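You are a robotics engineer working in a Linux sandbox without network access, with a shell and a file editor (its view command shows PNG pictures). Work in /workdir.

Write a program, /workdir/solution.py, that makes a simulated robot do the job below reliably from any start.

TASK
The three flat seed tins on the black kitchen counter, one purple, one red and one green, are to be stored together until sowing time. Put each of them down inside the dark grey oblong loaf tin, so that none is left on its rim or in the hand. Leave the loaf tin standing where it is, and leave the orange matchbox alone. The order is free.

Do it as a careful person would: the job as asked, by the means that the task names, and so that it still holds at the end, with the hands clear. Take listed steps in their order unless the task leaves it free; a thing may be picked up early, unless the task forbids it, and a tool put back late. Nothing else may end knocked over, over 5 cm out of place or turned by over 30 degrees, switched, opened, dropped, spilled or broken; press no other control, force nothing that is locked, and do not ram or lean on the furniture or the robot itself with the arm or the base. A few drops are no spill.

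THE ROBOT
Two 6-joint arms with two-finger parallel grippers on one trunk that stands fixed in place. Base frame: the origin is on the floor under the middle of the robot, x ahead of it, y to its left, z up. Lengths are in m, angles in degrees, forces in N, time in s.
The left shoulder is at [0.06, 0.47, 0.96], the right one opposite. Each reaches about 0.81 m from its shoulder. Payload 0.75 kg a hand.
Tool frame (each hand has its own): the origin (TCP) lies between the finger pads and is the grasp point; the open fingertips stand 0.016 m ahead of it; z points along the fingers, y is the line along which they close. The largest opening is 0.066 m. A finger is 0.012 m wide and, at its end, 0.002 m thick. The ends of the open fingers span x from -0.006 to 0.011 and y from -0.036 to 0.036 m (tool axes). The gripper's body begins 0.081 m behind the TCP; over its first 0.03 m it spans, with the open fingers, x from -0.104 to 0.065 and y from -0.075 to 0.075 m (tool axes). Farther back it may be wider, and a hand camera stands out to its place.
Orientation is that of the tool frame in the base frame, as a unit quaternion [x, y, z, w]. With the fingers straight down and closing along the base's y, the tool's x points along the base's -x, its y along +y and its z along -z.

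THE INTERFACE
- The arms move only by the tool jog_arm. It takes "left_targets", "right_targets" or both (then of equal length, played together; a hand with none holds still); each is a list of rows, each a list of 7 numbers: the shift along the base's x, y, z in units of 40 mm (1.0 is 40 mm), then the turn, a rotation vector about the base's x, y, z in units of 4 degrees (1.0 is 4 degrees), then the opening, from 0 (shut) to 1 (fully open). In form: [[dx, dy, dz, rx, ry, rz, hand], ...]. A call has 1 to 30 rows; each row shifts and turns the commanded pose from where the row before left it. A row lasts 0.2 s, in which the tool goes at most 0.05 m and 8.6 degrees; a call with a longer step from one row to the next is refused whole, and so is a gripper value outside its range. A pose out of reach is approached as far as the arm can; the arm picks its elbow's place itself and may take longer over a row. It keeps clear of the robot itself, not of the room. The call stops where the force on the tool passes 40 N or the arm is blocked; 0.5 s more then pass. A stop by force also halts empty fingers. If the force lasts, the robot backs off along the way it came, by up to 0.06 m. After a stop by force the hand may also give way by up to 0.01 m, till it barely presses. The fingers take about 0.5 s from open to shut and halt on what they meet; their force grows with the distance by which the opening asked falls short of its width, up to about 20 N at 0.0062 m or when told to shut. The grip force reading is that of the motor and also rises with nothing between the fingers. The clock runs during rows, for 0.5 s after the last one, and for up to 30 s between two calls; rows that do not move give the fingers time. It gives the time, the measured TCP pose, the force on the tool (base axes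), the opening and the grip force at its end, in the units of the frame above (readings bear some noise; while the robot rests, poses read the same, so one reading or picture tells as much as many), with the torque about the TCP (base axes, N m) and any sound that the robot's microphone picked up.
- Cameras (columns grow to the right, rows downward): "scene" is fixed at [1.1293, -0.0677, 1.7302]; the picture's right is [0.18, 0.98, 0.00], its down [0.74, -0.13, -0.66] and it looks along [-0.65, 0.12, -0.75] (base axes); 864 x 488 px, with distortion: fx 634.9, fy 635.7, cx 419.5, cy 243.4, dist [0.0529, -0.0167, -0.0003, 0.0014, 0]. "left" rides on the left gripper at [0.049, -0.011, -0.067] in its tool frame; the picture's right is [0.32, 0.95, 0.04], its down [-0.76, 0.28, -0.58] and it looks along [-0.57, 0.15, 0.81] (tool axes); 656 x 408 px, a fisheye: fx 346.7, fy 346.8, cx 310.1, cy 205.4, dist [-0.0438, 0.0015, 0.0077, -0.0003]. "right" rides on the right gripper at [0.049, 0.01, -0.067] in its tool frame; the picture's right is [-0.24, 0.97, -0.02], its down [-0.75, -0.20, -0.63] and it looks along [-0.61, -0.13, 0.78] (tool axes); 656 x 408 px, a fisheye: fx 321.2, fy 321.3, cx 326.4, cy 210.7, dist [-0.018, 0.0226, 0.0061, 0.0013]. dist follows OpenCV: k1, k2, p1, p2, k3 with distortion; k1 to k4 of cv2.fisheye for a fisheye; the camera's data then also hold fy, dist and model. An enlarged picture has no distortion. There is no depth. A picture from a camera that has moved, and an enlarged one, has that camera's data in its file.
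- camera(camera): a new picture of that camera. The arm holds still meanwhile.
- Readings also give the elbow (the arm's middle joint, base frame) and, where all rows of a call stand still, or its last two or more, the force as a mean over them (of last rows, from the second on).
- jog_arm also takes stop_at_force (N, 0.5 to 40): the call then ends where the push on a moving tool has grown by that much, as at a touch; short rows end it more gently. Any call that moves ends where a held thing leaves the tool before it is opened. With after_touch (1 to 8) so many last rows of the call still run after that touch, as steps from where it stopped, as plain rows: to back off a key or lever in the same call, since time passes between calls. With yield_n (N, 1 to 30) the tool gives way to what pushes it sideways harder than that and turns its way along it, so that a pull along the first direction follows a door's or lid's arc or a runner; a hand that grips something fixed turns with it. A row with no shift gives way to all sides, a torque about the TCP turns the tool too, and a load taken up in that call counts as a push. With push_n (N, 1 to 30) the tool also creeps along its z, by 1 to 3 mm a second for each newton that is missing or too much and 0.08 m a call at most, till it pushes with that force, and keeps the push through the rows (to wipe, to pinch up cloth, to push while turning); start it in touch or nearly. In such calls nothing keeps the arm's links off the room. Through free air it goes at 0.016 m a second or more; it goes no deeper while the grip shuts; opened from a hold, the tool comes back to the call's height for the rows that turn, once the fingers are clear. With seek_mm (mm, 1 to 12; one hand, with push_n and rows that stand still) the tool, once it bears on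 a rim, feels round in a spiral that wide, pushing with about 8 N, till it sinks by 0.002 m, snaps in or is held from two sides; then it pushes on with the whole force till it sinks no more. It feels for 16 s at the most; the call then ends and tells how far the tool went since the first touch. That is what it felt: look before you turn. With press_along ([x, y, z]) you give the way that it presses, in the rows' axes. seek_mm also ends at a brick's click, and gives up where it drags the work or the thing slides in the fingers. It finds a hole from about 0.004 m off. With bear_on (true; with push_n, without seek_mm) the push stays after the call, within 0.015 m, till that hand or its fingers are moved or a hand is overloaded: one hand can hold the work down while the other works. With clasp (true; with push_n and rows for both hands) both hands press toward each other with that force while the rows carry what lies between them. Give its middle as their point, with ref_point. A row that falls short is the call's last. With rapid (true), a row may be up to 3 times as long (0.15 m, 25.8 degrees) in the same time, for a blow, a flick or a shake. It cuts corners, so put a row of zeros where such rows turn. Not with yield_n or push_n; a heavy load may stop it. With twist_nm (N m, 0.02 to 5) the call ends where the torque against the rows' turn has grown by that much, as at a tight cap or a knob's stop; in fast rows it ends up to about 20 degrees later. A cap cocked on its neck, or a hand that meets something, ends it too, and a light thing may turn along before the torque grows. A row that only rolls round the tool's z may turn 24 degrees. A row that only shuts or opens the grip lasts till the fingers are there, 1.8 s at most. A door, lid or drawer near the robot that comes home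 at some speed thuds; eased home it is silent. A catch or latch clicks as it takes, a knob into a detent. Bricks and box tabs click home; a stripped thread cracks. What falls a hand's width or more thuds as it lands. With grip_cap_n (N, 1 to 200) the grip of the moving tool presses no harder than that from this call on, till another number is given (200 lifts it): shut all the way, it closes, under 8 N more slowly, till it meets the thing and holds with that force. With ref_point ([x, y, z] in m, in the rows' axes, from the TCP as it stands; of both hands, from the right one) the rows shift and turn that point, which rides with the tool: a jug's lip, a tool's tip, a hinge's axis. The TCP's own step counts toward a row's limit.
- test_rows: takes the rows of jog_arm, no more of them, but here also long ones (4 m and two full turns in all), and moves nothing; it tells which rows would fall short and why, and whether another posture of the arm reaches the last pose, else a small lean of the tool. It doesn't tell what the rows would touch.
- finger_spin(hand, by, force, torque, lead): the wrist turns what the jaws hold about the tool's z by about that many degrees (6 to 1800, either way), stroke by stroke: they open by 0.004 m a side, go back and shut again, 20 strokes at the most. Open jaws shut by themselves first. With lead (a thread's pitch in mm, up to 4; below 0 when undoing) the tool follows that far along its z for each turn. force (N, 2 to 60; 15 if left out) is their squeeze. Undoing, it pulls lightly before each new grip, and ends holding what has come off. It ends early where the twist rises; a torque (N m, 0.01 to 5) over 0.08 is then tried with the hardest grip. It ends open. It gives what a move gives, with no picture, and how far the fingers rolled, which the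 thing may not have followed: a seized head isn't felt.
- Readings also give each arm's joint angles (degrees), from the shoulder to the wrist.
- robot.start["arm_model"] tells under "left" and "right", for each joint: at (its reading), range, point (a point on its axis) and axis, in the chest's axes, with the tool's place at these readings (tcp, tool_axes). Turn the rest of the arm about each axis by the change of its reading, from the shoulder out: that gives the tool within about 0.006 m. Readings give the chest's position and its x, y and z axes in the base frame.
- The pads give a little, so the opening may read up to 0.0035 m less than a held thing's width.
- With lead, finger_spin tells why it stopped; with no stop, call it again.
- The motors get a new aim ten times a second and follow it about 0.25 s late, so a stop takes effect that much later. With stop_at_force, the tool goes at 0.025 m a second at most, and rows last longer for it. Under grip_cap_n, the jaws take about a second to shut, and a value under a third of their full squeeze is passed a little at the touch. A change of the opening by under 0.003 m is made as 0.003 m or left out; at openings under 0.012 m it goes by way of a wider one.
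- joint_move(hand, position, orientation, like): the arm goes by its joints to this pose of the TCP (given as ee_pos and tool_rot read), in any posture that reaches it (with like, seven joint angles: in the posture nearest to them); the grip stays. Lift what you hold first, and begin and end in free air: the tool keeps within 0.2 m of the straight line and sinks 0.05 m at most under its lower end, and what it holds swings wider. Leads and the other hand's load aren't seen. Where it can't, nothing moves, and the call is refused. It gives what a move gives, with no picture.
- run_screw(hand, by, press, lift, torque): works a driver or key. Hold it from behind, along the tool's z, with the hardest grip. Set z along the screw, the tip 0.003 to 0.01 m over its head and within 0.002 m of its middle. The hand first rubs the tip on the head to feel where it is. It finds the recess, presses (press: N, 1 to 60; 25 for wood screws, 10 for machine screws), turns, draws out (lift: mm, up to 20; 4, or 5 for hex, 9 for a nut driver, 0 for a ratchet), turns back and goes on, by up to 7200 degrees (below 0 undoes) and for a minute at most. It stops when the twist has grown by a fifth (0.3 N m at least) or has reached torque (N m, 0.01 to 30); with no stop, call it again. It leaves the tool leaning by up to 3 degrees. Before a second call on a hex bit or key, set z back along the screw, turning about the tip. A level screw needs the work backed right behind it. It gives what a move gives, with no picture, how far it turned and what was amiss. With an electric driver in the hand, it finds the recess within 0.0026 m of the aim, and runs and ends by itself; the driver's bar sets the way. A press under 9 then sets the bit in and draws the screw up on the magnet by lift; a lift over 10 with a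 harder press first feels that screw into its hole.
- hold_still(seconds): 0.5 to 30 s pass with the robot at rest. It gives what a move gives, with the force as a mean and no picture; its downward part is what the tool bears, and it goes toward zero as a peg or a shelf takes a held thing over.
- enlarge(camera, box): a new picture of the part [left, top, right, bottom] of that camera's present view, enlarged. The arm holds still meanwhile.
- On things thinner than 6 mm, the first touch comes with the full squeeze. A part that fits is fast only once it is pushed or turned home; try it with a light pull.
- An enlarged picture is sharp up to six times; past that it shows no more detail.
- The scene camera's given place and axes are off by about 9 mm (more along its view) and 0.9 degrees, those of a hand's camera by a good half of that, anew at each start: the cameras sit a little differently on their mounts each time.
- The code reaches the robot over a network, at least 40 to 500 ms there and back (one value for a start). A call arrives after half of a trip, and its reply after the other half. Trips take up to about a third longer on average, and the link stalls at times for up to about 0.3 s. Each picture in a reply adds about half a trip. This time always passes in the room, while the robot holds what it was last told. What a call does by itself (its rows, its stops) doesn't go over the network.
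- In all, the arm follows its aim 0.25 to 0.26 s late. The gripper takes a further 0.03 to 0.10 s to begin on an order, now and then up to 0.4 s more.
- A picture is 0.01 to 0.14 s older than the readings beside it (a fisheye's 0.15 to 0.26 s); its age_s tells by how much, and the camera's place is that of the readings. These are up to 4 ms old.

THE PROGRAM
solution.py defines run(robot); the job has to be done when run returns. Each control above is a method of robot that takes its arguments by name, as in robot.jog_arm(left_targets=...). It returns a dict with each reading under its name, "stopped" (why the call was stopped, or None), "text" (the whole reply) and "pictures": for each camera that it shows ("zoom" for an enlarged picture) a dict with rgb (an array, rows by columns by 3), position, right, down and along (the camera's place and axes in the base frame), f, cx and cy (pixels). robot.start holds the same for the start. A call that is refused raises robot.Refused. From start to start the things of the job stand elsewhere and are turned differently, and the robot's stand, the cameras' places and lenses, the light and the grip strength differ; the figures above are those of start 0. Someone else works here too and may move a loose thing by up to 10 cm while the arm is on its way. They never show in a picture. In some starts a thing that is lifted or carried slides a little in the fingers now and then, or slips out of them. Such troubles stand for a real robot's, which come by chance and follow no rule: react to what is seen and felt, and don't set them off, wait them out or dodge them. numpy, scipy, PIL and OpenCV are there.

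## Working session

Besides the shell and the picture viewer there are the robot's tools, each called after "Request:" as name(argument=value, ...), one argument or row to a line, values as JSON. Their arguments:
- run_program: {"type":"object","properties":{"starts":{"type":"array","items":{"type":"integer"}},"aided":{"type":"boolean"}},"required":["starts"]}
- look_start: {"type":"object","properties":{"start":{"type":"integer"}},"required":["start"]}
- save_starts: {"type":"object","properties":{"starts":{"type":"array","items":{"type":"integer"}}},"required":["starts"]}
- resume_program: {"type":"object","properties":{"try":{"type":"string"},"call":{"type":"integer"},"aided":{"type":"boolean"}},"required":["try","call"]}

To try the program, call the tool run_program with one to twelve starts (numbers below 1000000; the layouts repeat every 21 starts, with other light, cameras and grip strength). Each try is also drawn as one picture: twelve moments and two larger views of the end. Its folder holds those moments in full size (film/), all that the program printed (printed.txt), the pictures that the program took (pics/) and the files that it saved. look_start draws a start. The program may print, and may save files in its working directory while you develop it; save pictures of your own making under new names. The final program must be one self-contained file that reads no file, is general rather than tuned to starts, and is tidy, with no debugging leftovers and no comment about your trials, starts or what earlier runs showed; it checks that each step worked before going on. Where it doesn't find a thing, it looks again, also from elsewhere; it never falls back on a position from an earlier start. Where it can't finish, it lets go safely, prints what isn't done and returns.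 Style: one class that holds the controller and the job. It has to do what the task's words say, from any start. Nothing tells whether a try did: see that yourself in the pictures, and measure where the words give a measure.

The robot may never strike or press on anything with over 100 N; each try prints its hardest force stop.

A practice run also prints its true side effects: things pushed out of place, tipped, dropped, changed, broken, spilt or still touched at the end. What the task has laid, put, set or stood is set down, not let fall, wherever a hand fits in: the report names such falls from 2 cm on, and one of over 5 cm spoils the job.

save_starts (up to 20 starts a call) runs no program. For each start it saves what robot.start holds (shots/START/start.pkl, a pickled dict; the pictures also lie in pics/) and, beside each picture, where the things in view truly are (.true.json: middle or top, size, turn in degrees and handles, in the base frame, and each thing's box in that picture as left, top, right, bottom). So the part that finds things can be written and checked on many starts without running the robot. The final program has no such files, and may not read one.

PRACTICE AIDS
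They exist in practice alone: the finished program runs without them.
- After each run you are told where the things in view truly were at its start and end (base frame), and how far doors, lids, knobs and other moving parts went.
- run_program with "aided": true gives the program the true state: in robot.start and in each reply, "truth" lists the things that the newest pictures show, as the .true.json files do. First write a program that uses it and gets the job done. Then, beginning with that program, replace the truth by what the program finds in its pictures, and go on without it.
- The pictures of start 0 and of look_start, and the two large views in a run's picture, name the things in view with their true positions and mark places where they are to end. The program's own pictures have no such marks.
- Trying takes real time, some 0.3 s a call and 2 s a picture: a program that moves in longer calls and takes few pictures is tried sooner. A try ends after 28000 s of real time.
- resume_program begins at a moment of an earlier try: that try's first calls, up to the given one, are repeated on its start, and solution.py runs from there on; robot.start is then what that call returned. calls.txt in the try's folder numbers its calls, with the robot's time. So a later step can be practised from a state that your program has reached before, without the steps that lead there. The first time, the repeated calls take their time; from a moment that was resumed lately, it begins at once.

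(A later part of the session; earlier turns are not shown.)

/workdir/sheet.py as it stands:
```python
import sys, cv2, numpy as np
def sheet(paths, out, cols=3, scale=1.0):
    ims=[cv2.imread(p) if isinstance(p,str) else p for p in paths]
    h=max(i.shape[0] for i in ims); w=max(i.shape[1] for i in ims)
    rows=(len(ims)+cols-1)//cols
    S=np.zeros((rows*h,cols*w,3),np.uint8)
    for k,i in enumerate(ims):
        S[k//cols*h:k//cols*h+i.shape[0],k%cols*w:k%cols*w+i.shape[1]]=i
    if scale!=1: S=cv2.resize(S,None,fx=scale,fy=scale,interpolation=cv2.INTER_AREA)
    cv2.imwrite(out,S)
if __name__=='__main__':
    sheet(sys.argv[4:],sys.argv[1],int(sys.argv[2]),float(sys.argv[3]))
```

```bash
cd /workdir && cat src/p5_plan.py src/p6_job.py
```

```text
    # ------------------------------------------------------------ planning (costs are in mm of fall)

    def terrain(self, without=None):
        """A function that gives the height of what lies under points, widened by a margin in mm."""
        loaf, size, level = self.pose("loaf"), self.size("loaf"), self.value("counter")[0]
        corner, cells = origin(loaf) * [1, 1, 0] - [0.4, 0.5, 0], (801, 1001)
        ground = lattice(corner, corner + [0.8, 1.0, 0], cells + (1,))
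        out = outside_rim(transform(inv(loaf), ground), size)
        wall = np.interp(out, [-WALL_INSET, -RIM_HALF], [LOAF_FLOOR, size[2]])
        heights = level + wall * (out < RIM_HALF)
        for name, holder in self.holder.items():
            if name != without and holder not in HANDS:
                near = norm(ground - origin(self.pose(name)) * [1, 1, 0], axis=1) < 0.06
                heights[near] = np.maximum(heights[near], box_top(self.pose(name), self.size("tin"), ground[near]))
        maps = {0: heights.reshape(cells[::-1]).astype(np.float32)}
        if self.matchbox is not None:
            box = np.zeros_like(maps[0])
            paint_hull(box, (self.matchbox - corner)[:, :2] / MM, float(level + 0.035))
            maps[0] = np.maximum(maps[0], box)

        def height(points, margin=0):
            if margin not in maps:
                maps[margin] = cv2.dilate(maps[0], cv2.getStructuringElement(cv2.MORPH_ELLIPSE, (2 * margin + 1,) * 2))
            column, row = (np.clip(((points[..., k] - corner[k]) / MM + 0.5).astype(int), 0, cells[k] - 1)
                           for k in (0, 1))
            return maps[margin][row, column]

        return height

    @staticmethod
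    def overlap(height, pose, points, margin):
        """How far points at a pose would have to rise to be clear of the terrain."""
        placed = transform(pose, points)
        return (height(placed, margin) - placed[..., 2]).max(-1)

    def gripper(self, hand, gap):
        """The gripper's points, with some air under all but the fingertips."""
        points = gripper_points(gap, origin(self.mount[hand] @ nudge(self.value((hand, "mount")))))
        return points + np.interp(points[:, 2:], [-0.06, 0.01], [3 * MM, 0]) * UP

    def strain(self, hand, pose):
        """The cost of a pose for being near or beyond the ends of the joints' travel."""
        joints = self.joints_for(hand, pose)
        excess = abs(joints - np.clip(joints, *JOINT_COMFORT)) / DEG
        stretch = np.clip(1 - joints[..., 2] / (45 * DEG), 0, 0.6)
        return (0.5 * excess + 0.3 * excess ** 2).sum(-1) + 4 * stretch

    def plan_view(self, hand, point):
        """A pose above everything from which the hand's camera looks steeply down on a point."""
        aim = unit(np.array([0.0, -0.12, 1.0]))

        def poses(rows):
            yaw, pitch, roll, side, far = rows.T
            axes = turn("z", yaw) @ turn("y", np.pi + pitch) @ turn("x", roll)
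            sight = far[..., None] * unit(aim + side[..., None] * [1, 0, 0])
            return shift(point) @ axes @ shift(-origin(self.mount[hand] @ shift(sight)))

        def cost(rows):
            tool = poses(rows)
            slant = np.arccos(unit(origin(tool @ self.mount[hand]) - point)[:, 2])
            way = abs(self.joints_for(hand, tool) - self.joints[hand]).max(1)
            low = np.maximum(self.travel_height() - tool[:, 2, 3], 0)
            return (3 * self.strain(hand, tool) + 5 * low / MM + 40 * slant ** 2 + 2 * way
                    + 20 * rows[:, 3] ** 2 + 60 * rows[:, 4] + 5 * (rows[:, 1:3] ** 2).sum(1))

        return poses(search(cost, [-np.pi, -0.6, -0.6, -0.5, 0.18], [np.pi, 0.6, 0.6, 0.5, 0.4], 2000)[0])

    def plan_set_down(self, hand, held, height, near=None):
        """The tool pose at which a tin (at held in the tool frame) rests in the loaf tin, and its cost."""
        loaf, size, tin_size = self.pose("loaf"), self.size("loaf"), self.size("tin")
        gripper, tin = self.gripper(hand, abs(held[1, :3]).round() @ tin_size + 5 * MM), tin_points(tin_size)
        floor = loaf[2, 3] + LOAF_FLOOR

        def poses(rows):
            x, y, yaw, pitch, roll = rows.T
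            tool = (loaf @ shift(np.stack([x, y, 0 * x], -1)) @ turn("z", yaw) @ turn("x", roll)
                    @ turn("y", np.pi + pitch) @ shift(-origin(held)))
            by_tin = self.overlap(height, tool @ held, tin, 1)
            rise = np.maximum(by_tin, self.overlap(height, tool, gripper, 3))
            return shift(rise[..., None] * UP) @ tool

        def cost(rows):
            tool = poses(rows)
            placed = tool @ held
            support = height(origin(placed)[:, None] + lattice([-0.006] * 3, [0.006] * 3, (2, 2, 1))).min(1)
            fall = (placed[:, 2, 3] - tin_size[2] / 2 - support) / MM
            pile = (support - floor) / tin_size[2]
            beyond = outside_rim(transform(inv(loaf) @ placed, tin), size).max(1) + RIM_HALF + 6 * MM
            return (self.strain(hand, tool) + 0.6 * fall + 0.05 * fall ** 2 + 2 * pile + 4.5 * pile ** 2
                    + 10 * np.maximum(beyond, 0) / MM + 15 * (1 - abs(placed[:, 2, 2]))
                    + 3 * (1 + tool[:, 2, 2]) - 30 * abs(rows[:, 1]) - 15 * (placed[:, 0, 3] - loaf[0, 3]))

        bound = np.array([0.025, size[1] / 2 - 0.04, np.pi, 0.9, 0.7])
        if near is None:
            row, total = search(cost, -bound, bound)
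        else:
            bound = np.array([0.008, 0.01, 0.1, 0.1, 0.1])
            row, total = search(lambda rows: cost(rows) + 2 * norm((rows - near.row) / bound, axis=1),
                                near.row - bound, near.row + bound, 1200)
        return SimpleNamespace(pose=poses(row), cost=total, row=row)

    @staticmethod
    def grip_frame(tin, side):
        """Tool axes at a tin's middle: closing across its width (its thickness if it is on edge), pointing down."""
        closing = np.where(abs(tin[..., 2, :1]) < 0.7, tin[..., :3, 0], tin[..., :3, 2]) * np.sign(side)[..., None]
        down = unit(closing * closing[..., 2:] - UP)
        return make_pose(np.stack([np.cross(closing, down), closing, down], -1), origin(tin))

    def grip_width(self, tin):
        return self.size("tin")[0 if abs(tin[2, 0]) < 0.7 else 2]

    def grips(self, hand, tin, width, rows, height, onward):
        """Tool poses and costs of grips on a tin; rows: side, pitch, roll, twist, offset from its middle."""
        side, pitch, roll, twist, offset = rows.T
        tool = (self.grip_frame(tin, side) @ shift(offset[..., None] * [1, 0, 0]) @ turn("z", twist)
                @ turn("x", roll) @ turn("y", pitch) @ shift(-PINCH))
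        gap = min(width + 0.02, FULL_GAP)
        rise = np.maximum(self.overlap(height, tool, self.gripper(hand, gap), 3) + 1.5 * MM, 0)
        tool = shift(rise[..., None] * UP) @ tool
        high = (rise + gap / 2 * abs(np.sin(roll))) / MM
        room = (gap - width / np.cos(twist) - 0.012 * abs(np.tan(twist)) - 0.012 * abs(roll)) / MM
        return tool, (self.strain(hand, tool) + np.interp(pitch, PITCHES, onward) + 0.5 * high + 0.6 * high ** 2
                      + 60 * twist ** 2 + 2 * np.maximum(min(7, (gap - width) / MM) - room, 0) ** 2
                      + 5 * pitch ** 2 + 0.05 * (offset / MM) ** 2)

    def set_down_costs(self, hand, height):
        """What the set-down costs more than it must for each pitch of the grip."""
        costs = np.array([self.plan_set_down(hand, shift(PINCH) @ turn("y", -pitch) @ turn("z", np.pi / 2), height).cost
                          for pitch in PITCHES])
        return costs - costs.min()

    def plan_grip(self, hand, name, height, onward):
        """The best grip on a tin, as the tool's pose in the tin's frame, and its cost."""
        tin = self.pose(name)
        width = self.grip_width(tin)
        row, cost = search(lambda rows: self.grips(hand, tin, width, rows, height, onward)[1],
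                           [-1, PITCHES[0], -0.15, -0.25, -0.012], [1, PITCHES[-1], 0.15, 0.25, 0.012])
        return SimpleNamespace(local=inv(tin) @ self.grips(hand, tin, width, row, height, onward)[0], cost=cost, row=row)

    def plan_slide(self, hand, name, height, onward):
        """The tool's poses (in the tin's frame) that slide a tin by its lid to where it is easy to grip."""
        tin, size = self.pose(name), self.size("tin")
        gripper, outline = self.gripper(hand, SLIDING_GAP), tin_points(size)[1::2]
        ground = np.r_[self.firm_ground, transform(self.pose("loaf"), rim_line(self.size("loaf")) * 0.8)]
        borders = ConvexHull(ground[:, :2]).equations

        def slid(rows, share):
            return (shift(origin(tin) + share * rows[..., :3] * [1, 1, 0]) @ turn("z", share * rows[..., 2])
                    @ shift(-origin(tin)))

        def pressing(rows):
            spot = origin(tin @ shift(rows[..., 3:6] * [1, 1, 0])) + size[2] / 2 * UP
            tip = np.where(rows[..., 6:7] < 0, FINGER[0, 2], FINGER[0, 1]) * [1, 0, 0] + FINGER[0, 0] * UP
            return shift(spot) @ turn("z", rows[..., 5]) @ turn("y", np.pi + rows[..., 6]) @ shift(-tip)

        def cost(rows):
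            press, end = pressing(rows), slid(rows, 1) @ tin
            total = self.grips(hand, end, size[0], np.c_[rows[:, 7:], np.zeros((len(rows), 3))], height, onward)[1]
            for share in (0, 0.5, 1):
                tool = slid(rows, share) @ press
                hit = np.maximum(self.overlap(height, tool, gripper, 5),
                                 self.overlap(height, slid(rows, max(share, 0.25)) @ tin, outline, 1))
                total += self.strain(hand, tool) + 2 * np.maximum(hit + 3 * MM, 0) / MM
            spin = abs(self.joints_for(hand, tool) - self.joints_for(hand, press))[:, 5]
            unknown = np.maximum((end[:, :2, 3] @ borders[:, :2].T + borders[:, 2]).max(1), 0)
            return (total + 100 * (spin > np.pi) + unknown / MM + 60 * norm(rows[:, :2], axis=1)
                    + 3 * abs(rows[:, 2]) + 400 * norm(rows[:, 3:5], axis=1) + 8 * rows[:, 6] ** 2)

        bound = np.array([0.1, 0.1, 1.6, 0.01, 0.012, np.pi, 0.7, 1, 0.55])
        row, total = search(cost, -bound, bound, 10000)
        return SimpleNamespace(path=[inv(tin) @ slid(row, share) @ pressing(row) for share in np.linspace(0, 1, 6)],
                               cost=total, row=row)

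    # ------------------------------------------------------------ the steps of the job

    def is_near(self, hand, pose, tolerance):
        """Whether the TCP is within so many mm of a pose: level across the jaws, along them, and in height."""
        error, closing = origin(self.pose(hand)) - origin(pose), unit(pose[:3, 1] * [1, 1, 0])
        return np.all(abs(np.array([np.cross(closing, UP), closing, UP]) @ error) < np.multiply(tolerance, MM))

    def settle(self, hand, pose, tolerance, pace, tries=3):
        """Moves to a pose and makes up for what the soft joints fall short. Tells whether nothing stopped it."""
        for _ in range(tries):
            if not self.move(hand, pose, pace):
                return False
            if self.is_near(hand, pose, tolerance):
                break
        return True

    def has_moved(self, thing, before):
        now = self.pose(thing)
        return norm(origin(now) - origin(before)) > 12 * MM or norm(turn_between(before, now)) > 8 * DEG

    def holds(self, hand):
        return self.opening[hand] == 0 and self.gap(hand) > self.size("tin")[2] - 7 * MM

    def forget(self, name):
        self.lost_at[name] = origin(self.pose(name))
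        del self.holder[name]

    def hand_for(self, point):
        loaf = origin(self.pose("loaf"))
        return min(HANDS, key=lambda hand: 2 * norm(point - SHOULDER[hand]) + norm(loaf - SHOULDER[hand]))

    def inspect(self, hand, point):
        """Looks down on a point with a hand's camera, the other arm out of the way. Gives the things seen."""
        self.park(HANDS[hand == "left"])
        self.lift(hand)
        self.opening[hand] = FULL_GAP
        self.travel(hand, self.plan_view(hand, point))
        return self.look(hand)

    def approach(self, hand, name, local, height, stages):
        """Steers the tool by pictures to a pose in a tin's frame, in stages of (rise, tolerance).
        Tells whether it got there with the tin still in its place."""
        planned = self.pose(name)

        def goal(rise):
            tool = self.pose(name) @ local
            closing = unit(tool[:3, 1] * [1, 1, 0])
            back = closing * (closing @ tool[:3, 2]) - tool[:3, 2]
            tool = shift(rise * back / back[2] * [1, 1, 0]) @ tool
            clear = self.overlap(height, tool, self.gripper(hand, self.opening[hand]), 3) if rise > 0.04 else 0
            return self.raised(hand, tool, max(clear, rise))

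        if not self.travel(hand, goal(stages[0][0])):
            return False
        for rise, tolerance in stages:
            for _ in range(3):
                if not self.settle(hand, goal(rise), 0.75 * np.array(tolerance), 0.005 + 0.15 * rise, 3 if rise else 1):
                    return False
                if name not in self.look(hand) or self.has_moved(name, planned):
                    return False
                if self.is_near(hand, goal(rise), tolerance):
                    break
                if not self.is_near(hand, goal(rise), 9 + rise / MM):
                    return False
        return True

    def pick_up(self, hand, name, grip, height):
        """Grips a tin and lifts it. Tells whether it is in the hand."""
        width = self.grip_width(self.pose(name))
        self.opening[hand] = min(width + 0.02, FULL_GAP)
        stages = ((0.06, (15, 8, 15)), (0.023, (5, 2, 4)), (0, (6, 4, 2.5)))
        if not self.approach(hand, name, grip.local, height, stages):
            return False
        self.set_fingers(hand, 0.0)
        if abs(self.gap(hand) - width) > 7 * MM:
            return False
        held = inv(self.pose(hand)) @ self.pose(name)
        between = held[:3, abs(held[1, :3]).argmax()]
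        squared = nudge(np.r_[0, 0, 0, np.cross(between, [0, np.sign(between[1]), 0])]) @ held
        self.hand_over(name, hand, self.pose(hand) @ make_pose(squared[:3, :3], origin(held) * [1, 0, 1]),
                       1.2 * MM, 2.5 * DEG)
        return self.lift(hand) and self.holds(hand)

    def set_down(self, hand, name):
        """Lowers the held tin into the loaf tin, looking at both on the way, and lets go.
        Tells whether it got that far."""
        plan, rises = None, []
        for _ in range(14):
            loaf, held = self.pose("loaf"), inv(self.pose(hand)) @ self.pose(name)
            self.look(hand)
            if rises or not plan:
                if "loaf" not in self.look("scene", origin(loaf) + 0.05 * UP):
                    self.look("scene")
            if plan and (self.has_moved("loaf", loaf) or self.has_moved(name, self.pose(hand) @ held)):
                plan = None
            afresh = plan is None
            plan = self.plan_set_down(hand, inv(self.pose(hand)) @ self.pose(name), self.terrain(), plan)
            if afresh:
                rises, arrived = [0.05, 0.015], self.travel(hand, plan.pose)
            elif rises:
                arrived = self.settle(hand, self.raised(hand, plan.pose, rises.pop(0)), (2.5, 2.5, 6), 0.01)
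            else:
                self.settle(hand, plan.pose, (4, 4, 2), 0.004, 2)
                return self.release(hand, name)
            if not self.holds(hand):
                return False
            if not arrived:
                plan = None
        return False

    def release(self, hand, name):
        """Opens the fingers just enough to leave the tin. Tells whether they still had it."""
        if not self.holds(hand):
            return False
        self.set_fingers(hand, self.gap(hand) + 7 * MM)
        self.hand_over(name, "loaf", self.pose(name), 5 * MM, 8 * DEG)
        self.belief = loosened(self.belief, "loaf", [2 * MM, 2 * MM, 1 * DEG])
        return True

    def slide(self, hand, name, slide, height):
        """Presses both fingertips lightly on a tin's lid and slides it along a planned path."""
        self.opening[hand] = SLIDING_GAP
        if self.approach(hand, name, slide.path[0], height, ((0.05, (15, 15, 15)), (0.012, (4, 4, 4)))):
            path = [shift(-6 * MM * UP) @ self.pose(name) @ local for local in slide.path]
            self.trace(hand, path + [self.raised(hand, path[-1], 0.03)], 0.006)

    def store(self, name):
        """One attempt at getting a tin into the loaf tin, or at least to a better place."""
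        hand = self.hand_for(origin(self.pose(name)))
        if name not in self.inspect(hand, origin(self.pose(name))):
            return self.forget(name)
        if self.is_inside(name):
            return
        height = self.terrain(without=name)
        onward = self.set_down_costs(hand, height)
        grip = self.plan_grip(hand, name, height, onward)
        slide = self.plan_slide(hand, name, height, onward) if grip.cost > 16 else None
        if slide and slide.cost < grip.cost:
            self.slide(hand, name, slide, height)
        elif self.pick_up(hand, name, grip, height) and self.set_down(hand, name):
            if name not in self.inspect(hand, origin(self.pose(name))):
                self.forget(name)
        elif self.opening[hand] == 0:
            self.set_fingers(hand, self.gap(hand) + 8 * MM)
            self.forget(name)
        self.lift(hand)

    def search_for(self, name):
        """Looks for a tin from the scene camera with the arms away, then from above wherever it may be."""
        for hand in HANDS:
            self.park(hand)
        if name in self.look("scene"):
            return
        round_loaf = [(0, -0.05), (0, 0.05), (0.14, -0.08), (0.14, 0.08), (-0.14, -0.08), (-0.14, 0.08), (0, -0.2), (0, 0.2)]
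        spots = [self.lost_at[name]] if name in self.lost_at else []
        spots += self.glimpses[name][:2] + list(transform(self.pose("loaf"), np.pad(round_loaf, ((0, 0), (0, 1)))))
        for spot in spots:
            spot = np.r_[spot[:2], self.pose("counter")[2, 3]]
            if name in self.inspect(self.hand_for(spot), spot):
                return

    def run(self):
        for hand in HANDS:
            self.take_command(hand, inverse(hand, shift(SHOULDER[hand] + PARKED) @ turn("y", np.pi)))
            self.parked.add(hand)
        attempts = dict.fromkeys(TINS, 0)
        for _ in range(10):
            self.look("scene")
            waiting = [name for name in TINS if not self.is_inside(name)]
            if not waiting:
                break
            loaf = origin(self.pose("loaf"))
            name = min(waiting, key=lambda name: attempts[name] // 3 + (name in self.holder and norm(loaf - SHOULDER[self.hand_for(origin(self.pose(name)))])))
            attempts[name] += 1
            if name in self.holder:
                self.store(name)
            else:
                self.search_for(name)
        for hand in HANDS:
            self.park(hand)
        print({name: bool(self.is_inside(name)) for name in TINS})


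def run(robot):
    SeedTinJob(robot).run()
```

```bash
cd /workdir && cat dev/shim.py build.sh dev/ed.py dev/load.py dev/show.py; ls; ls runs
```

```text
# ======== development only
import pickle, time, traceback, copy
np.set_printoptions(precision=1, suppress=True, linewidth=250)
LOG = open('log.txt', 'w')
def say(*a): print(*a, file=LOG, flush=True)
def f1(v): return ' '.join('%.1f' % x for x in np.ravel(v))
STATE = ('belief','holder','loaf_found','matchbox','firm_ground','joints','opening','mount','reading')
class Tap:
    def __init__(s, r): s.r = r; s.start = r.start; s.Refused = r.Refused; s.n = 0; s.last = None
    def __getattr__(s, k):
        def f(**a):
            s.n += 1; rep = getattr(s.r, k)(**a); s.last = rep
            if rep.get('stopped') or 'out of reach' in rep['text'] or 'sound' in rep['text']: say('  !!', s.n, k, rep.get('stopped'), [l for l in rep['text'].split('\n') if 'reach' in l or 'sound' in l])
            if rep.get('stopped') or 'out of reach' in rep['text']: s.why = 'force' if 'force' in str(rep.get('stopped')) else str(rep.get('stopped'))[:90]
            return rep
        return f
class Dev(SeedTinJob):
    looks = []; fits = []; events = []
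    def ev(self, *a): say(*a); self.events.append(' '.join(map(str, a)))
    def fit_tin(self, view, name, rays, belief, holder):
        fit = super().fit_tin(view, name, rays, belief, holder); self.fits.append((name[0], len(rays), round(float(fit.agreement), 2), round(float(fit.surprise)))); return fit
    def calibrate_mount(self, view):
        super().calibrate_mount(view); say('  mount', view.camera, f1(self.value((view.camera, 'mount'))[:3] / MM), view.camera not in self.finger_fields)
    def find_tin(self, view, name, *a, **k):
        n = len(self.fits); known = name in self.holder; b = known and self.pose(name); r = super().find_tin(view, name, *a, **k)
        self.fits[n:] = [('FIND',) + max(self.fits[n:], key=lambda f: f[2])] if self.fits[n:] else []
        if r and known: self.ev('refound', name, round(norm(origin(b) - origin(self.pose(name))) / MM), '@%d' % len(self.looks))
        return r
    def fit_rim(self, *a):
        r = super().fit_rim(*a); self.fits.append(('L', len(getattr(r, 'misses', [])), round(float(r.support), 2), round(float(getattr(r, 'surprise', 0))))); return r
    def see_loaf(self, view):
        b = self.pose('loaf'); k = self.loaf_found; r = super().see_loaf(view)
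        if k and self.has_moved('loaf', b): self.ev('loaf moved', round(norm(origin(b) - origin(self.pose('loaf'))) / MM))
        return r
    def search_for(self, name): self.ev('SEARCH', name); return super().search_for(name)
    def look(self, camera, zoom_on=None):
        before = copy.deepcopy({k: getattr(self, k) for k in STATE}); self.fits = []; t = time.process_time()
        seen = super().look(camera, zoom_on); rep = self.robot.last
        pic = dict(list(rep['pictures'].values())[0]); pic['rgb'] = cv2.imencode('.png', pic['rgb'])[1]
        self.looks.append(dict(camera=camera, zoom_on=zoom_on, before=before, after=copy.deepcopy({k: getattr(self, k) for k in STATE}), picture=pic, seen=seen, truth=rep.get('truth'), call=self.robot.n))
        say(' look', len(self.looks) - 1, '#%d' % self.robot.n, camera, 'zoom' if zoom_on is not None else '', sorted(seen), ' '.join('/'.join(map(str, f)) for f in self.fits), 't%.1f' % (time.process_time() - t))
        T = rep.get('truth') or []
        lf = [t for t in T if t['name'] == 'loaf tin' and 'centre' in t]
        if lf: self.lf = lf[0]
        if T and hasattr(self, 'lf'):
            lf = self.lf; L = self.pose('loaf'); yaw = self.value('loaf')[2]; d = ((lf['yaw'] + 90) * DEG - yaw + np.pi / 2) % np.pi - np.pi / 2
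            TL = shift([*lf['centre'][:2], lf['foot_top_z'][0]]) @ turn('z', yaw + d); out = ['loaf', f1((origin(L) - origin(TL)) / MM), f1(d / DEG), 'size', f1((self.size('loaf')[[1, 0, 2]] - lf['size']) / MM)]
            for n in self.holder:
                p = origin(TL @ inv(L) @ self.pose(n)); c = [t for t in T if t['name'] == 'seed tin']
                if c and n in seen: t = min(c, key=lambda t: norm(p - t['centre'])); out += ['|', n[0], f1((p - t['centre']) / MM), 'tilt', t.get('tilt'), round(np.arccos(abs(self.pose(n)[2, 2])) / DEG)]
            say('      err', *out, '| tin', f1(self.size('tin') / MM))
        return seen
    def trace(self, hand, poses, *a):
        r = super().trace(hand, poses, *a); e = inv(poses[-1]) @ self.pose(hand)
        say('   move #%d' % self.robot.n, hand[0], 'z %.0f' % ((poses[-1][2, 3] - self.value('counter')[0]) / MM), 'e_tool', f1(origin(e) / MM), 'dz %.1f' % ((self.pose(hand)[2, 3] - poses[-1][2, 3]) / MM), 'q', (self.joints[hand] / DEG).round().astype(int), 'F', f1(self.reading[hand + '_wrist_force']), 'gap', f1(self.gap(hand) / MM), '' if r else 'STOPPED')
        if not r: self.ev('stop(%s)' % self.robot.why)
        return r
    def set_fingers(self, hand, *a, **k):
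        r = super().set_fingers(hand, *a, **k); say('   fingers #%d' % self.robot.n, f1(self.opening[hand] / MM), '->', f1(self.gap(hand) / MM), self.reading[hand + '_finger_force'], 'tin', f1(self.size('tin') / MM)); return r
    def plan_grip(self, *a):
        g = super().plan_grip(*a); say('  grip', f1(g.row / [1, DEG, DEG, DEG, MM]), 'cost %.0f' % g.cost, 'onward', f1(a[3])); return g
    def plan_slide(self, *a):
        g = super().plan_slide(*a); say('  slide', f1(g.row / [MM, MM, DEG, MM, MM, DEG, DEG, 1, DEG]), 'cost %.0f' % g.cost); return g
    def set_down_costs(self, *a):
        self.quiet = True; r = super().set_down_costs(*a); self.quiet = False; return r
    def plan_set_down(self, hand, held, *a, **k):
        p = super().plan_set_down(hand, held, *a, **k)
        if not getattr(self, 'quiet', False): say('  put', f1(p.row / [MM, MM, DEG, DEG, DEG]), 'cost %.0f' % p.cost, 'tin z %.0f' % (((p.pose @ held)[2, 3] - self.value('counter')[0]) / MM), 'held', f1(origin(held) / MM), 'pitch %.0f' % (np.arctan(held[0, 2] / held[2, 2]) / -DEG))
        return p
    def store(self, name): self.ev('STORE', name); return super().store(name)
    def slide(self, *a): self.ev('slide'); return super().slide(*a)
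    def pick_up(self, *a): r = super().pick_up(*a); self.ev('pick', r); return r
    def set_down(self, *a): r = super().set_down(*a); self.ev('put', r); return r
def run(robot):
    job = Dev(Tap(robot)); t = time.process_time()
    try: job.run()
    except Exception: say(traceback.format_exc()); print(traceback.format_exc()[-900:])
    pickle.dump(dict(start=robot.start, looks=job.looks), open('looks.pkl', 'wb'))
    print('; '.join(job.events), '| calls', job.robot.n, 'looks', len(job.looks), 'clock', job.reading['clock'], 'cpu %.0f' % (time.process_time() - t))
#!/bin/sh
cd /workdir
if [ "$1" = final ]; then cat src/p*.py > solution.py; else cat src/p*.py dev/shim.py > solution.py; fi
python3 -m py_compile solution.py
import glob
def rep(old,new):
    hits=[f for f in glob.glob('/workdir/src/p*.py')+['/workdir/dev/shim.py'] if old in open(f).read()]
    assert len(hits)==1 and open(hits[0]).read().count(old)==1,(hits,old)
    s=open(hits[0]).read(); open(hits[0],'w').write(s.replace(old,new))
def fn(name,new):
    """replace a whole function or method"""
    import re
    for f in glob.glob('/workdir/src/p*.py'):
        s=open(f).read(); ind=len(new.lstrip('\n'))-len(new.lstrip('\n').lstrip(' '))
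        m=re.search(r'^%sdef %s\(.*?(?=\n+ {0,%d}\S|\Z)'%(' '*ind,name,ind),s,re.S|re.M)
        if m: open(f,'w').write(s[:m.start()]+new.strip('\n')+s[m.end():]+('\n\n' if m.end()==len(s) else '')+('\n' if m.end()==len(s) and not ind else '')); return
    raise KeyError(name)
import sys,pickle,json,time,glob
sys.path.insert(0,'.')
exec(''.join(open(f).read() for f in sorted(glob.glob('src/p*.py'))))
np.set_printoptions(precision=1,suppress=True,linewidth=200)
def start(i): return pickle.load(open(f'shots/{i}/start.pkl','rb'))
def things(i):
    T=json.load(open(f'shots/{i}/pics/000_scene.true.json'))['things']
    return [t for t in T if t['name']=='seed tin'],[t for t in T if t['name']=='loaf tin' and 'centre' in t][0]
def true_job(i):
    j=SeedTinJob(SimpleNamespace(start=start(i))); T,lf=things(i); m=j.belief.mean
    m[SLOT['counter']]=lf['foot_top_z'][0]; s=T[0]['size']; m[SLOT['tin size']]=s[0],s[1]/s[0],s[2]
    s=lf['size']; m[SLOT['loaf size']]=s[1],s[0]/s[1],s[2]; m[SLOT['loaf']]=*lf['centre'][:2],(lf['yaw']+90)*DEG
    for n,t in zip(TINS,T): m[SLOT[n]]=*t['centre'][:2],0,t['yaw']*DEG,0,0; j.holder[n]='counter'
    return j
def box_wire(size):
    h=size/2-1.5*MM; P=[]
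    for a in range(3):
        for s in (-1,1):
            for t in (-1,1):
                u=np.linspace(-1,1,9); q=np.roll(np.c_[u,0*u+s,0*u+t],a,1)*h; P.append(q)
    return P
def overlay(j,camera,pic,zoom=1,crop=None,size=None,outl=True):
    j.robot=SimpleNamespace(start=j.robot.start,camera=lambda camera:{'pictures':{camera:pic}}); ff=j.finger_fields; j.finger_fields={}
    v=j.take_view(camera); j.finger_fields=ff
    im=(255*(pic['rgb'][...,::-1]/255)**.7).astype(np.uint8).copy(); E=inv(j.eye(v)); off=np.zeros(2)
    if crop is not None:
        c=project(pic,transform(E,origin(j.pose(crop))[None]))[0] if isinstance(crop,str) else np.array(crop); off=np.round(c-np.array(size)/2/zoom)
    size=size or (int(im.shape[1]*zoom),int(im.shape[0]*zoom))
    im=cv2.warpAffine(im,np.c_[np.eye(2),-off]*zoom,size)
    def px(u): return np.round((u-off)*zoom*16).astype(np.int32)
    P=transform(E@j.pose('loaf'),rim_line(j.size('loaf'))); n=unit(np.cross(np.roll(P,-1,0)-np.roll(P,1,0),E[:3,2]))
    for s in (-1,1):
        for u in px(project(pic,P+s*RIM_HALF*n)): cv2.circle(im,tuple(map(int,u)),14,(0,255,255),-1,cv2.LINE_AA,4)
    for nme in TINS:
        if nme in j.holder:
            for w in box_wire(j.size('tin')): cv2.polylines(im,[px(project(pic,transform(E@j.pose(nme),w)))],False,(255,255,0),1,cv2.LINE_AA,4)
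        if outl:
            for r in j.outlines(v,nme):
                for u in px(project(pic,r)): cv2.circle(im,tuple(map(int,u)),20,(0,140,255),-1,cv2.LINE_AA,4)
    return im
from sheet import sheet
def label(im,t): cv2.putText(im,str(t),(4,16),0,.55,(255,255,255),2); return im
def load_run(d):
    d=d if '/' in d else sorted(glob.glob(f'runs/*_start{d}'))[-1]
    D=pickle.load(open(d+'/looks.pkl','rb')); return D
def restore(D,k,when='after'):
    l=D['looks'][k]; pic=dict(l['picture']); pic['rgb']=cv2.imdecode(pic['rgb'],1)
    j=SeedTinJob(SimpleNamespace(start=D['start'],camera=lambda camera:{'pictures':{camera:pic}},enlarge=lambda **k:{'pictures':{'zoom':pic}}))
    import copy; j.__dict__.update(copy.deepcopy(l[when]))
    for h in HANDS:
        if j.belief.cov[SLOT[h,'mount'],SLOT[h,'mount']][0,0]<1e-5: del j.finger_fields[h]
    return j,l,pic
exec(open('dev/load.py').read())
ims=[]
for a in sys.argv[1:]:
    run_,ks=a.split(':'); D=load_run(run_)
    for k in ks.split(','):
        j,l,pic=restore(D,int(k)); z=(2,'loaf',(656,408)) if l['camera']=='scene' and l['zoom_on'] is None else (.76,) if l['camera']=='scene' else ()
        ims.append(label(overlay(j,l['camera'],pic,*z),f"{run_}:{k} {''.join(s[0] for s in sorted(l['seen']))}"))
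sheet(ims,'pics/a.png',3 if len(ims)!=4 else 2,.9)
__pycache__
build.sh
dev
pics
runs
sheet.py
shots
solution.py
src
start0
003_start0
004_start5
005_start5
006_start0
007_start13
007_start17
007_start2
007_start5
011_start1
012_start0
012_start1
012_start3
012_start4
012_start6
012_start7
012_start8
012_start9
013_start9
```

```bash
cd /workdir && ./build.sh && wc -l solution.py
```

```text
1346 solution.py
```

Request:
run_program(
  starts=[1,4,5,12],
  aided=true,
)

```text
start 1: the program ran to its end; ended at 142 s after 90 calls; force stops 0; side effects: none; picture: runs/014_start1/film.png
truly, at the start (base frame, m): seed tin middle [0.478, -0.467, 0.928], turned -36.0 degrees; loaf tin top [0.548, -0.286, 0.924], turned 174.0 degrees; seed tin middle [0.591, -0.438, 0.928], turned -166.0 degrees; seed tin middle [0.558, -0.139, 0.928], turned -85.0 degrees; loaf tin middle [0.548, -0.286, 0.957], turned 174.0 degrees
truly, at the end (base frame, m): seed tin middle [0.602, -0.292, 0.933], turned 163.0 degrees; loaf tin top [0.549, -0.286, 0.924], turned 174.0 degrees; seed tin middle [0.489, -0.278, 0.933], turned 163.0 degrees; seed tin middle [0.617, -0.299, 0.95], turned -106.0 degrees; loaf tin middle [0.549, -0.286, 0.957], turned 174.0 degrees
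truly, parts that move: peninsula second drawer slides from 0 (shut) to 410 (open) mm: 30.7 at the start, 30.7 to 30.7 on the way, 30.7 at the end
{'purple': True, 'red': True, 'green': True}
STORE purple; pick True; put True; STORE red; pick True; put True; STORE green; pick True; put True | calls 90 looks 40 clock 141.8 cpu 14

start 4: the program ran to its end; ended at 236 s after 124 calls; force stops 0; side effects: none; picture: runs/014_start4/film.png
truly, at the start (base frame, m): seed tin middle [0.398, -0.108, 0.914], turned -179.0 degrees; loaf tin top [0.598, 0.004, 0.909], turned 177.0 degrees; seed tin middle [0.618, -0.105, 0.914], turned -97.0 degrees; seed tin middle [0.486, 0.177, 0.914], turned 77.0 degrees; loaf tin middle [0.598, 0.004, 0.941], turned 177.0 degrees
truly, at the end (base frame, m): seed tin middle [0.561, 0.024, 0.937], turned 151.0 degrees; loaf tin top [0.596, 0.021, 0.909], turned 171.0 degrees; seed tin middle [0.518, 0.03, 0.934], turned -7.0 degrees; seed tin middle [0.592, 0.023, 0.919], turned 1.0 degrees; mug middle [0.651, 0.597, 0.949], turned 127.0 degrees
{'purple': True, 'red': True, 'green': True}
STORE green; pick True; put True; STORE purple; pick True; put True; STORE red; slide; refound red 18 @30; STORE red; slide; STORE red; pick True; loaf moved 16; put True | calls 124 looks 50 clock 236.3 cpu 22

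start 5: the program ran to its end; ended at 246 s after 122 calls; force stops 0; side effects: none; picture: runs/014_start5/film.png
truly, at the start (base frame, m): seed tin middle [0.435, -0.168, 0.926], turned 158.0 degrees; loaf tin top [0.568, -0.029, 0.92], turned -178.0 degrees; seed tin middle [0.61, -0.156, 0.926], turned -141.0 degrees; seed tin middle [0.509, 0.106, 0.926], turned 141.0 degrees; loaf tin middle [0.568, -0.029, 0.949], turned -178.0 degrees
truly, at the end (base frame, m): seed tin middle [0.508, -0.025, 0.929], turned -180.0 degrees; loaf tin top [0.567, -0.03, 0.92], turned -178.0 degrees; seed tin middle [0.498, -0.037, 0.949], turned -47.0 degrees; seed tin middle [0.502, -0.026, 0.968], turned -151.0 degrees
truly, parts that move: peninsula top drawer slides from 0 (shut) to 410 (open) mm: 74.3 at the start, 74.3 to 74.3 on the way, 74.3 at the end
{'purple': True, 'red': True, 'green': True}
SEARCH purple; STORE purple; pick True; put True; STORE red; slide; STORE red; slide; refound red 22 @24; STORE red; pick True; put True; STORE green; pick True; put True | calls 122 looks 51 clock 245.9 cpu 20

start 12: the program ran to its end; ended at 174 s after 100 calls; force stops 0; side effects: none; picture: runs/014_start12/film.png
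truly, at the start (base frame, m): seed tin middle [0.396, -0.284, 0.918], turned -172.0 degrees; loaf tin top [0.515, -0.041, 0.913], turned -180.0 degrees; seed tin middle [0.558, -0.157, 0.918], turned -103.0 degrees; seed tin middle [0.493, 0.082, 0.918], turned 159.0 degrees; loaf tin middle [0.515, -0.041, 0.945], turned -180.0 degrees; mug middle [0.566, 0.654, 0.953], turned 141.0 degrees
truly, at the end (base frame, m): seed tin middle [0.456, -0.047, 0.922], turned 3.0 degrees; loaf tin top [0.515, -0.041, 0.913], turned -180.0 degrees; seed tin middle [0.449, -0.052, 0.94], turned 4.0 degrees; seed tin middle [0.453, -0.044, 0.958], turned -179.0 degrees; mug middle [0.566, 0.654, 0.953], turned 141.0 degrees
truly, parts that move: peninsula second drawer slides from 0 (shut) to 410 (open) mm: 43.2 at the start, 43.2 to 43.2 on the way, 43.2 at the end
{'purple': True, 'red': True, 'green': True}
STORE purple; pick True; put True; STORE red; slide; refound red 16 @17; STORE red; pick True; put True; STORE green; pick True; put True | calls 100 looks 44 clock 173.9 cpu 16
```

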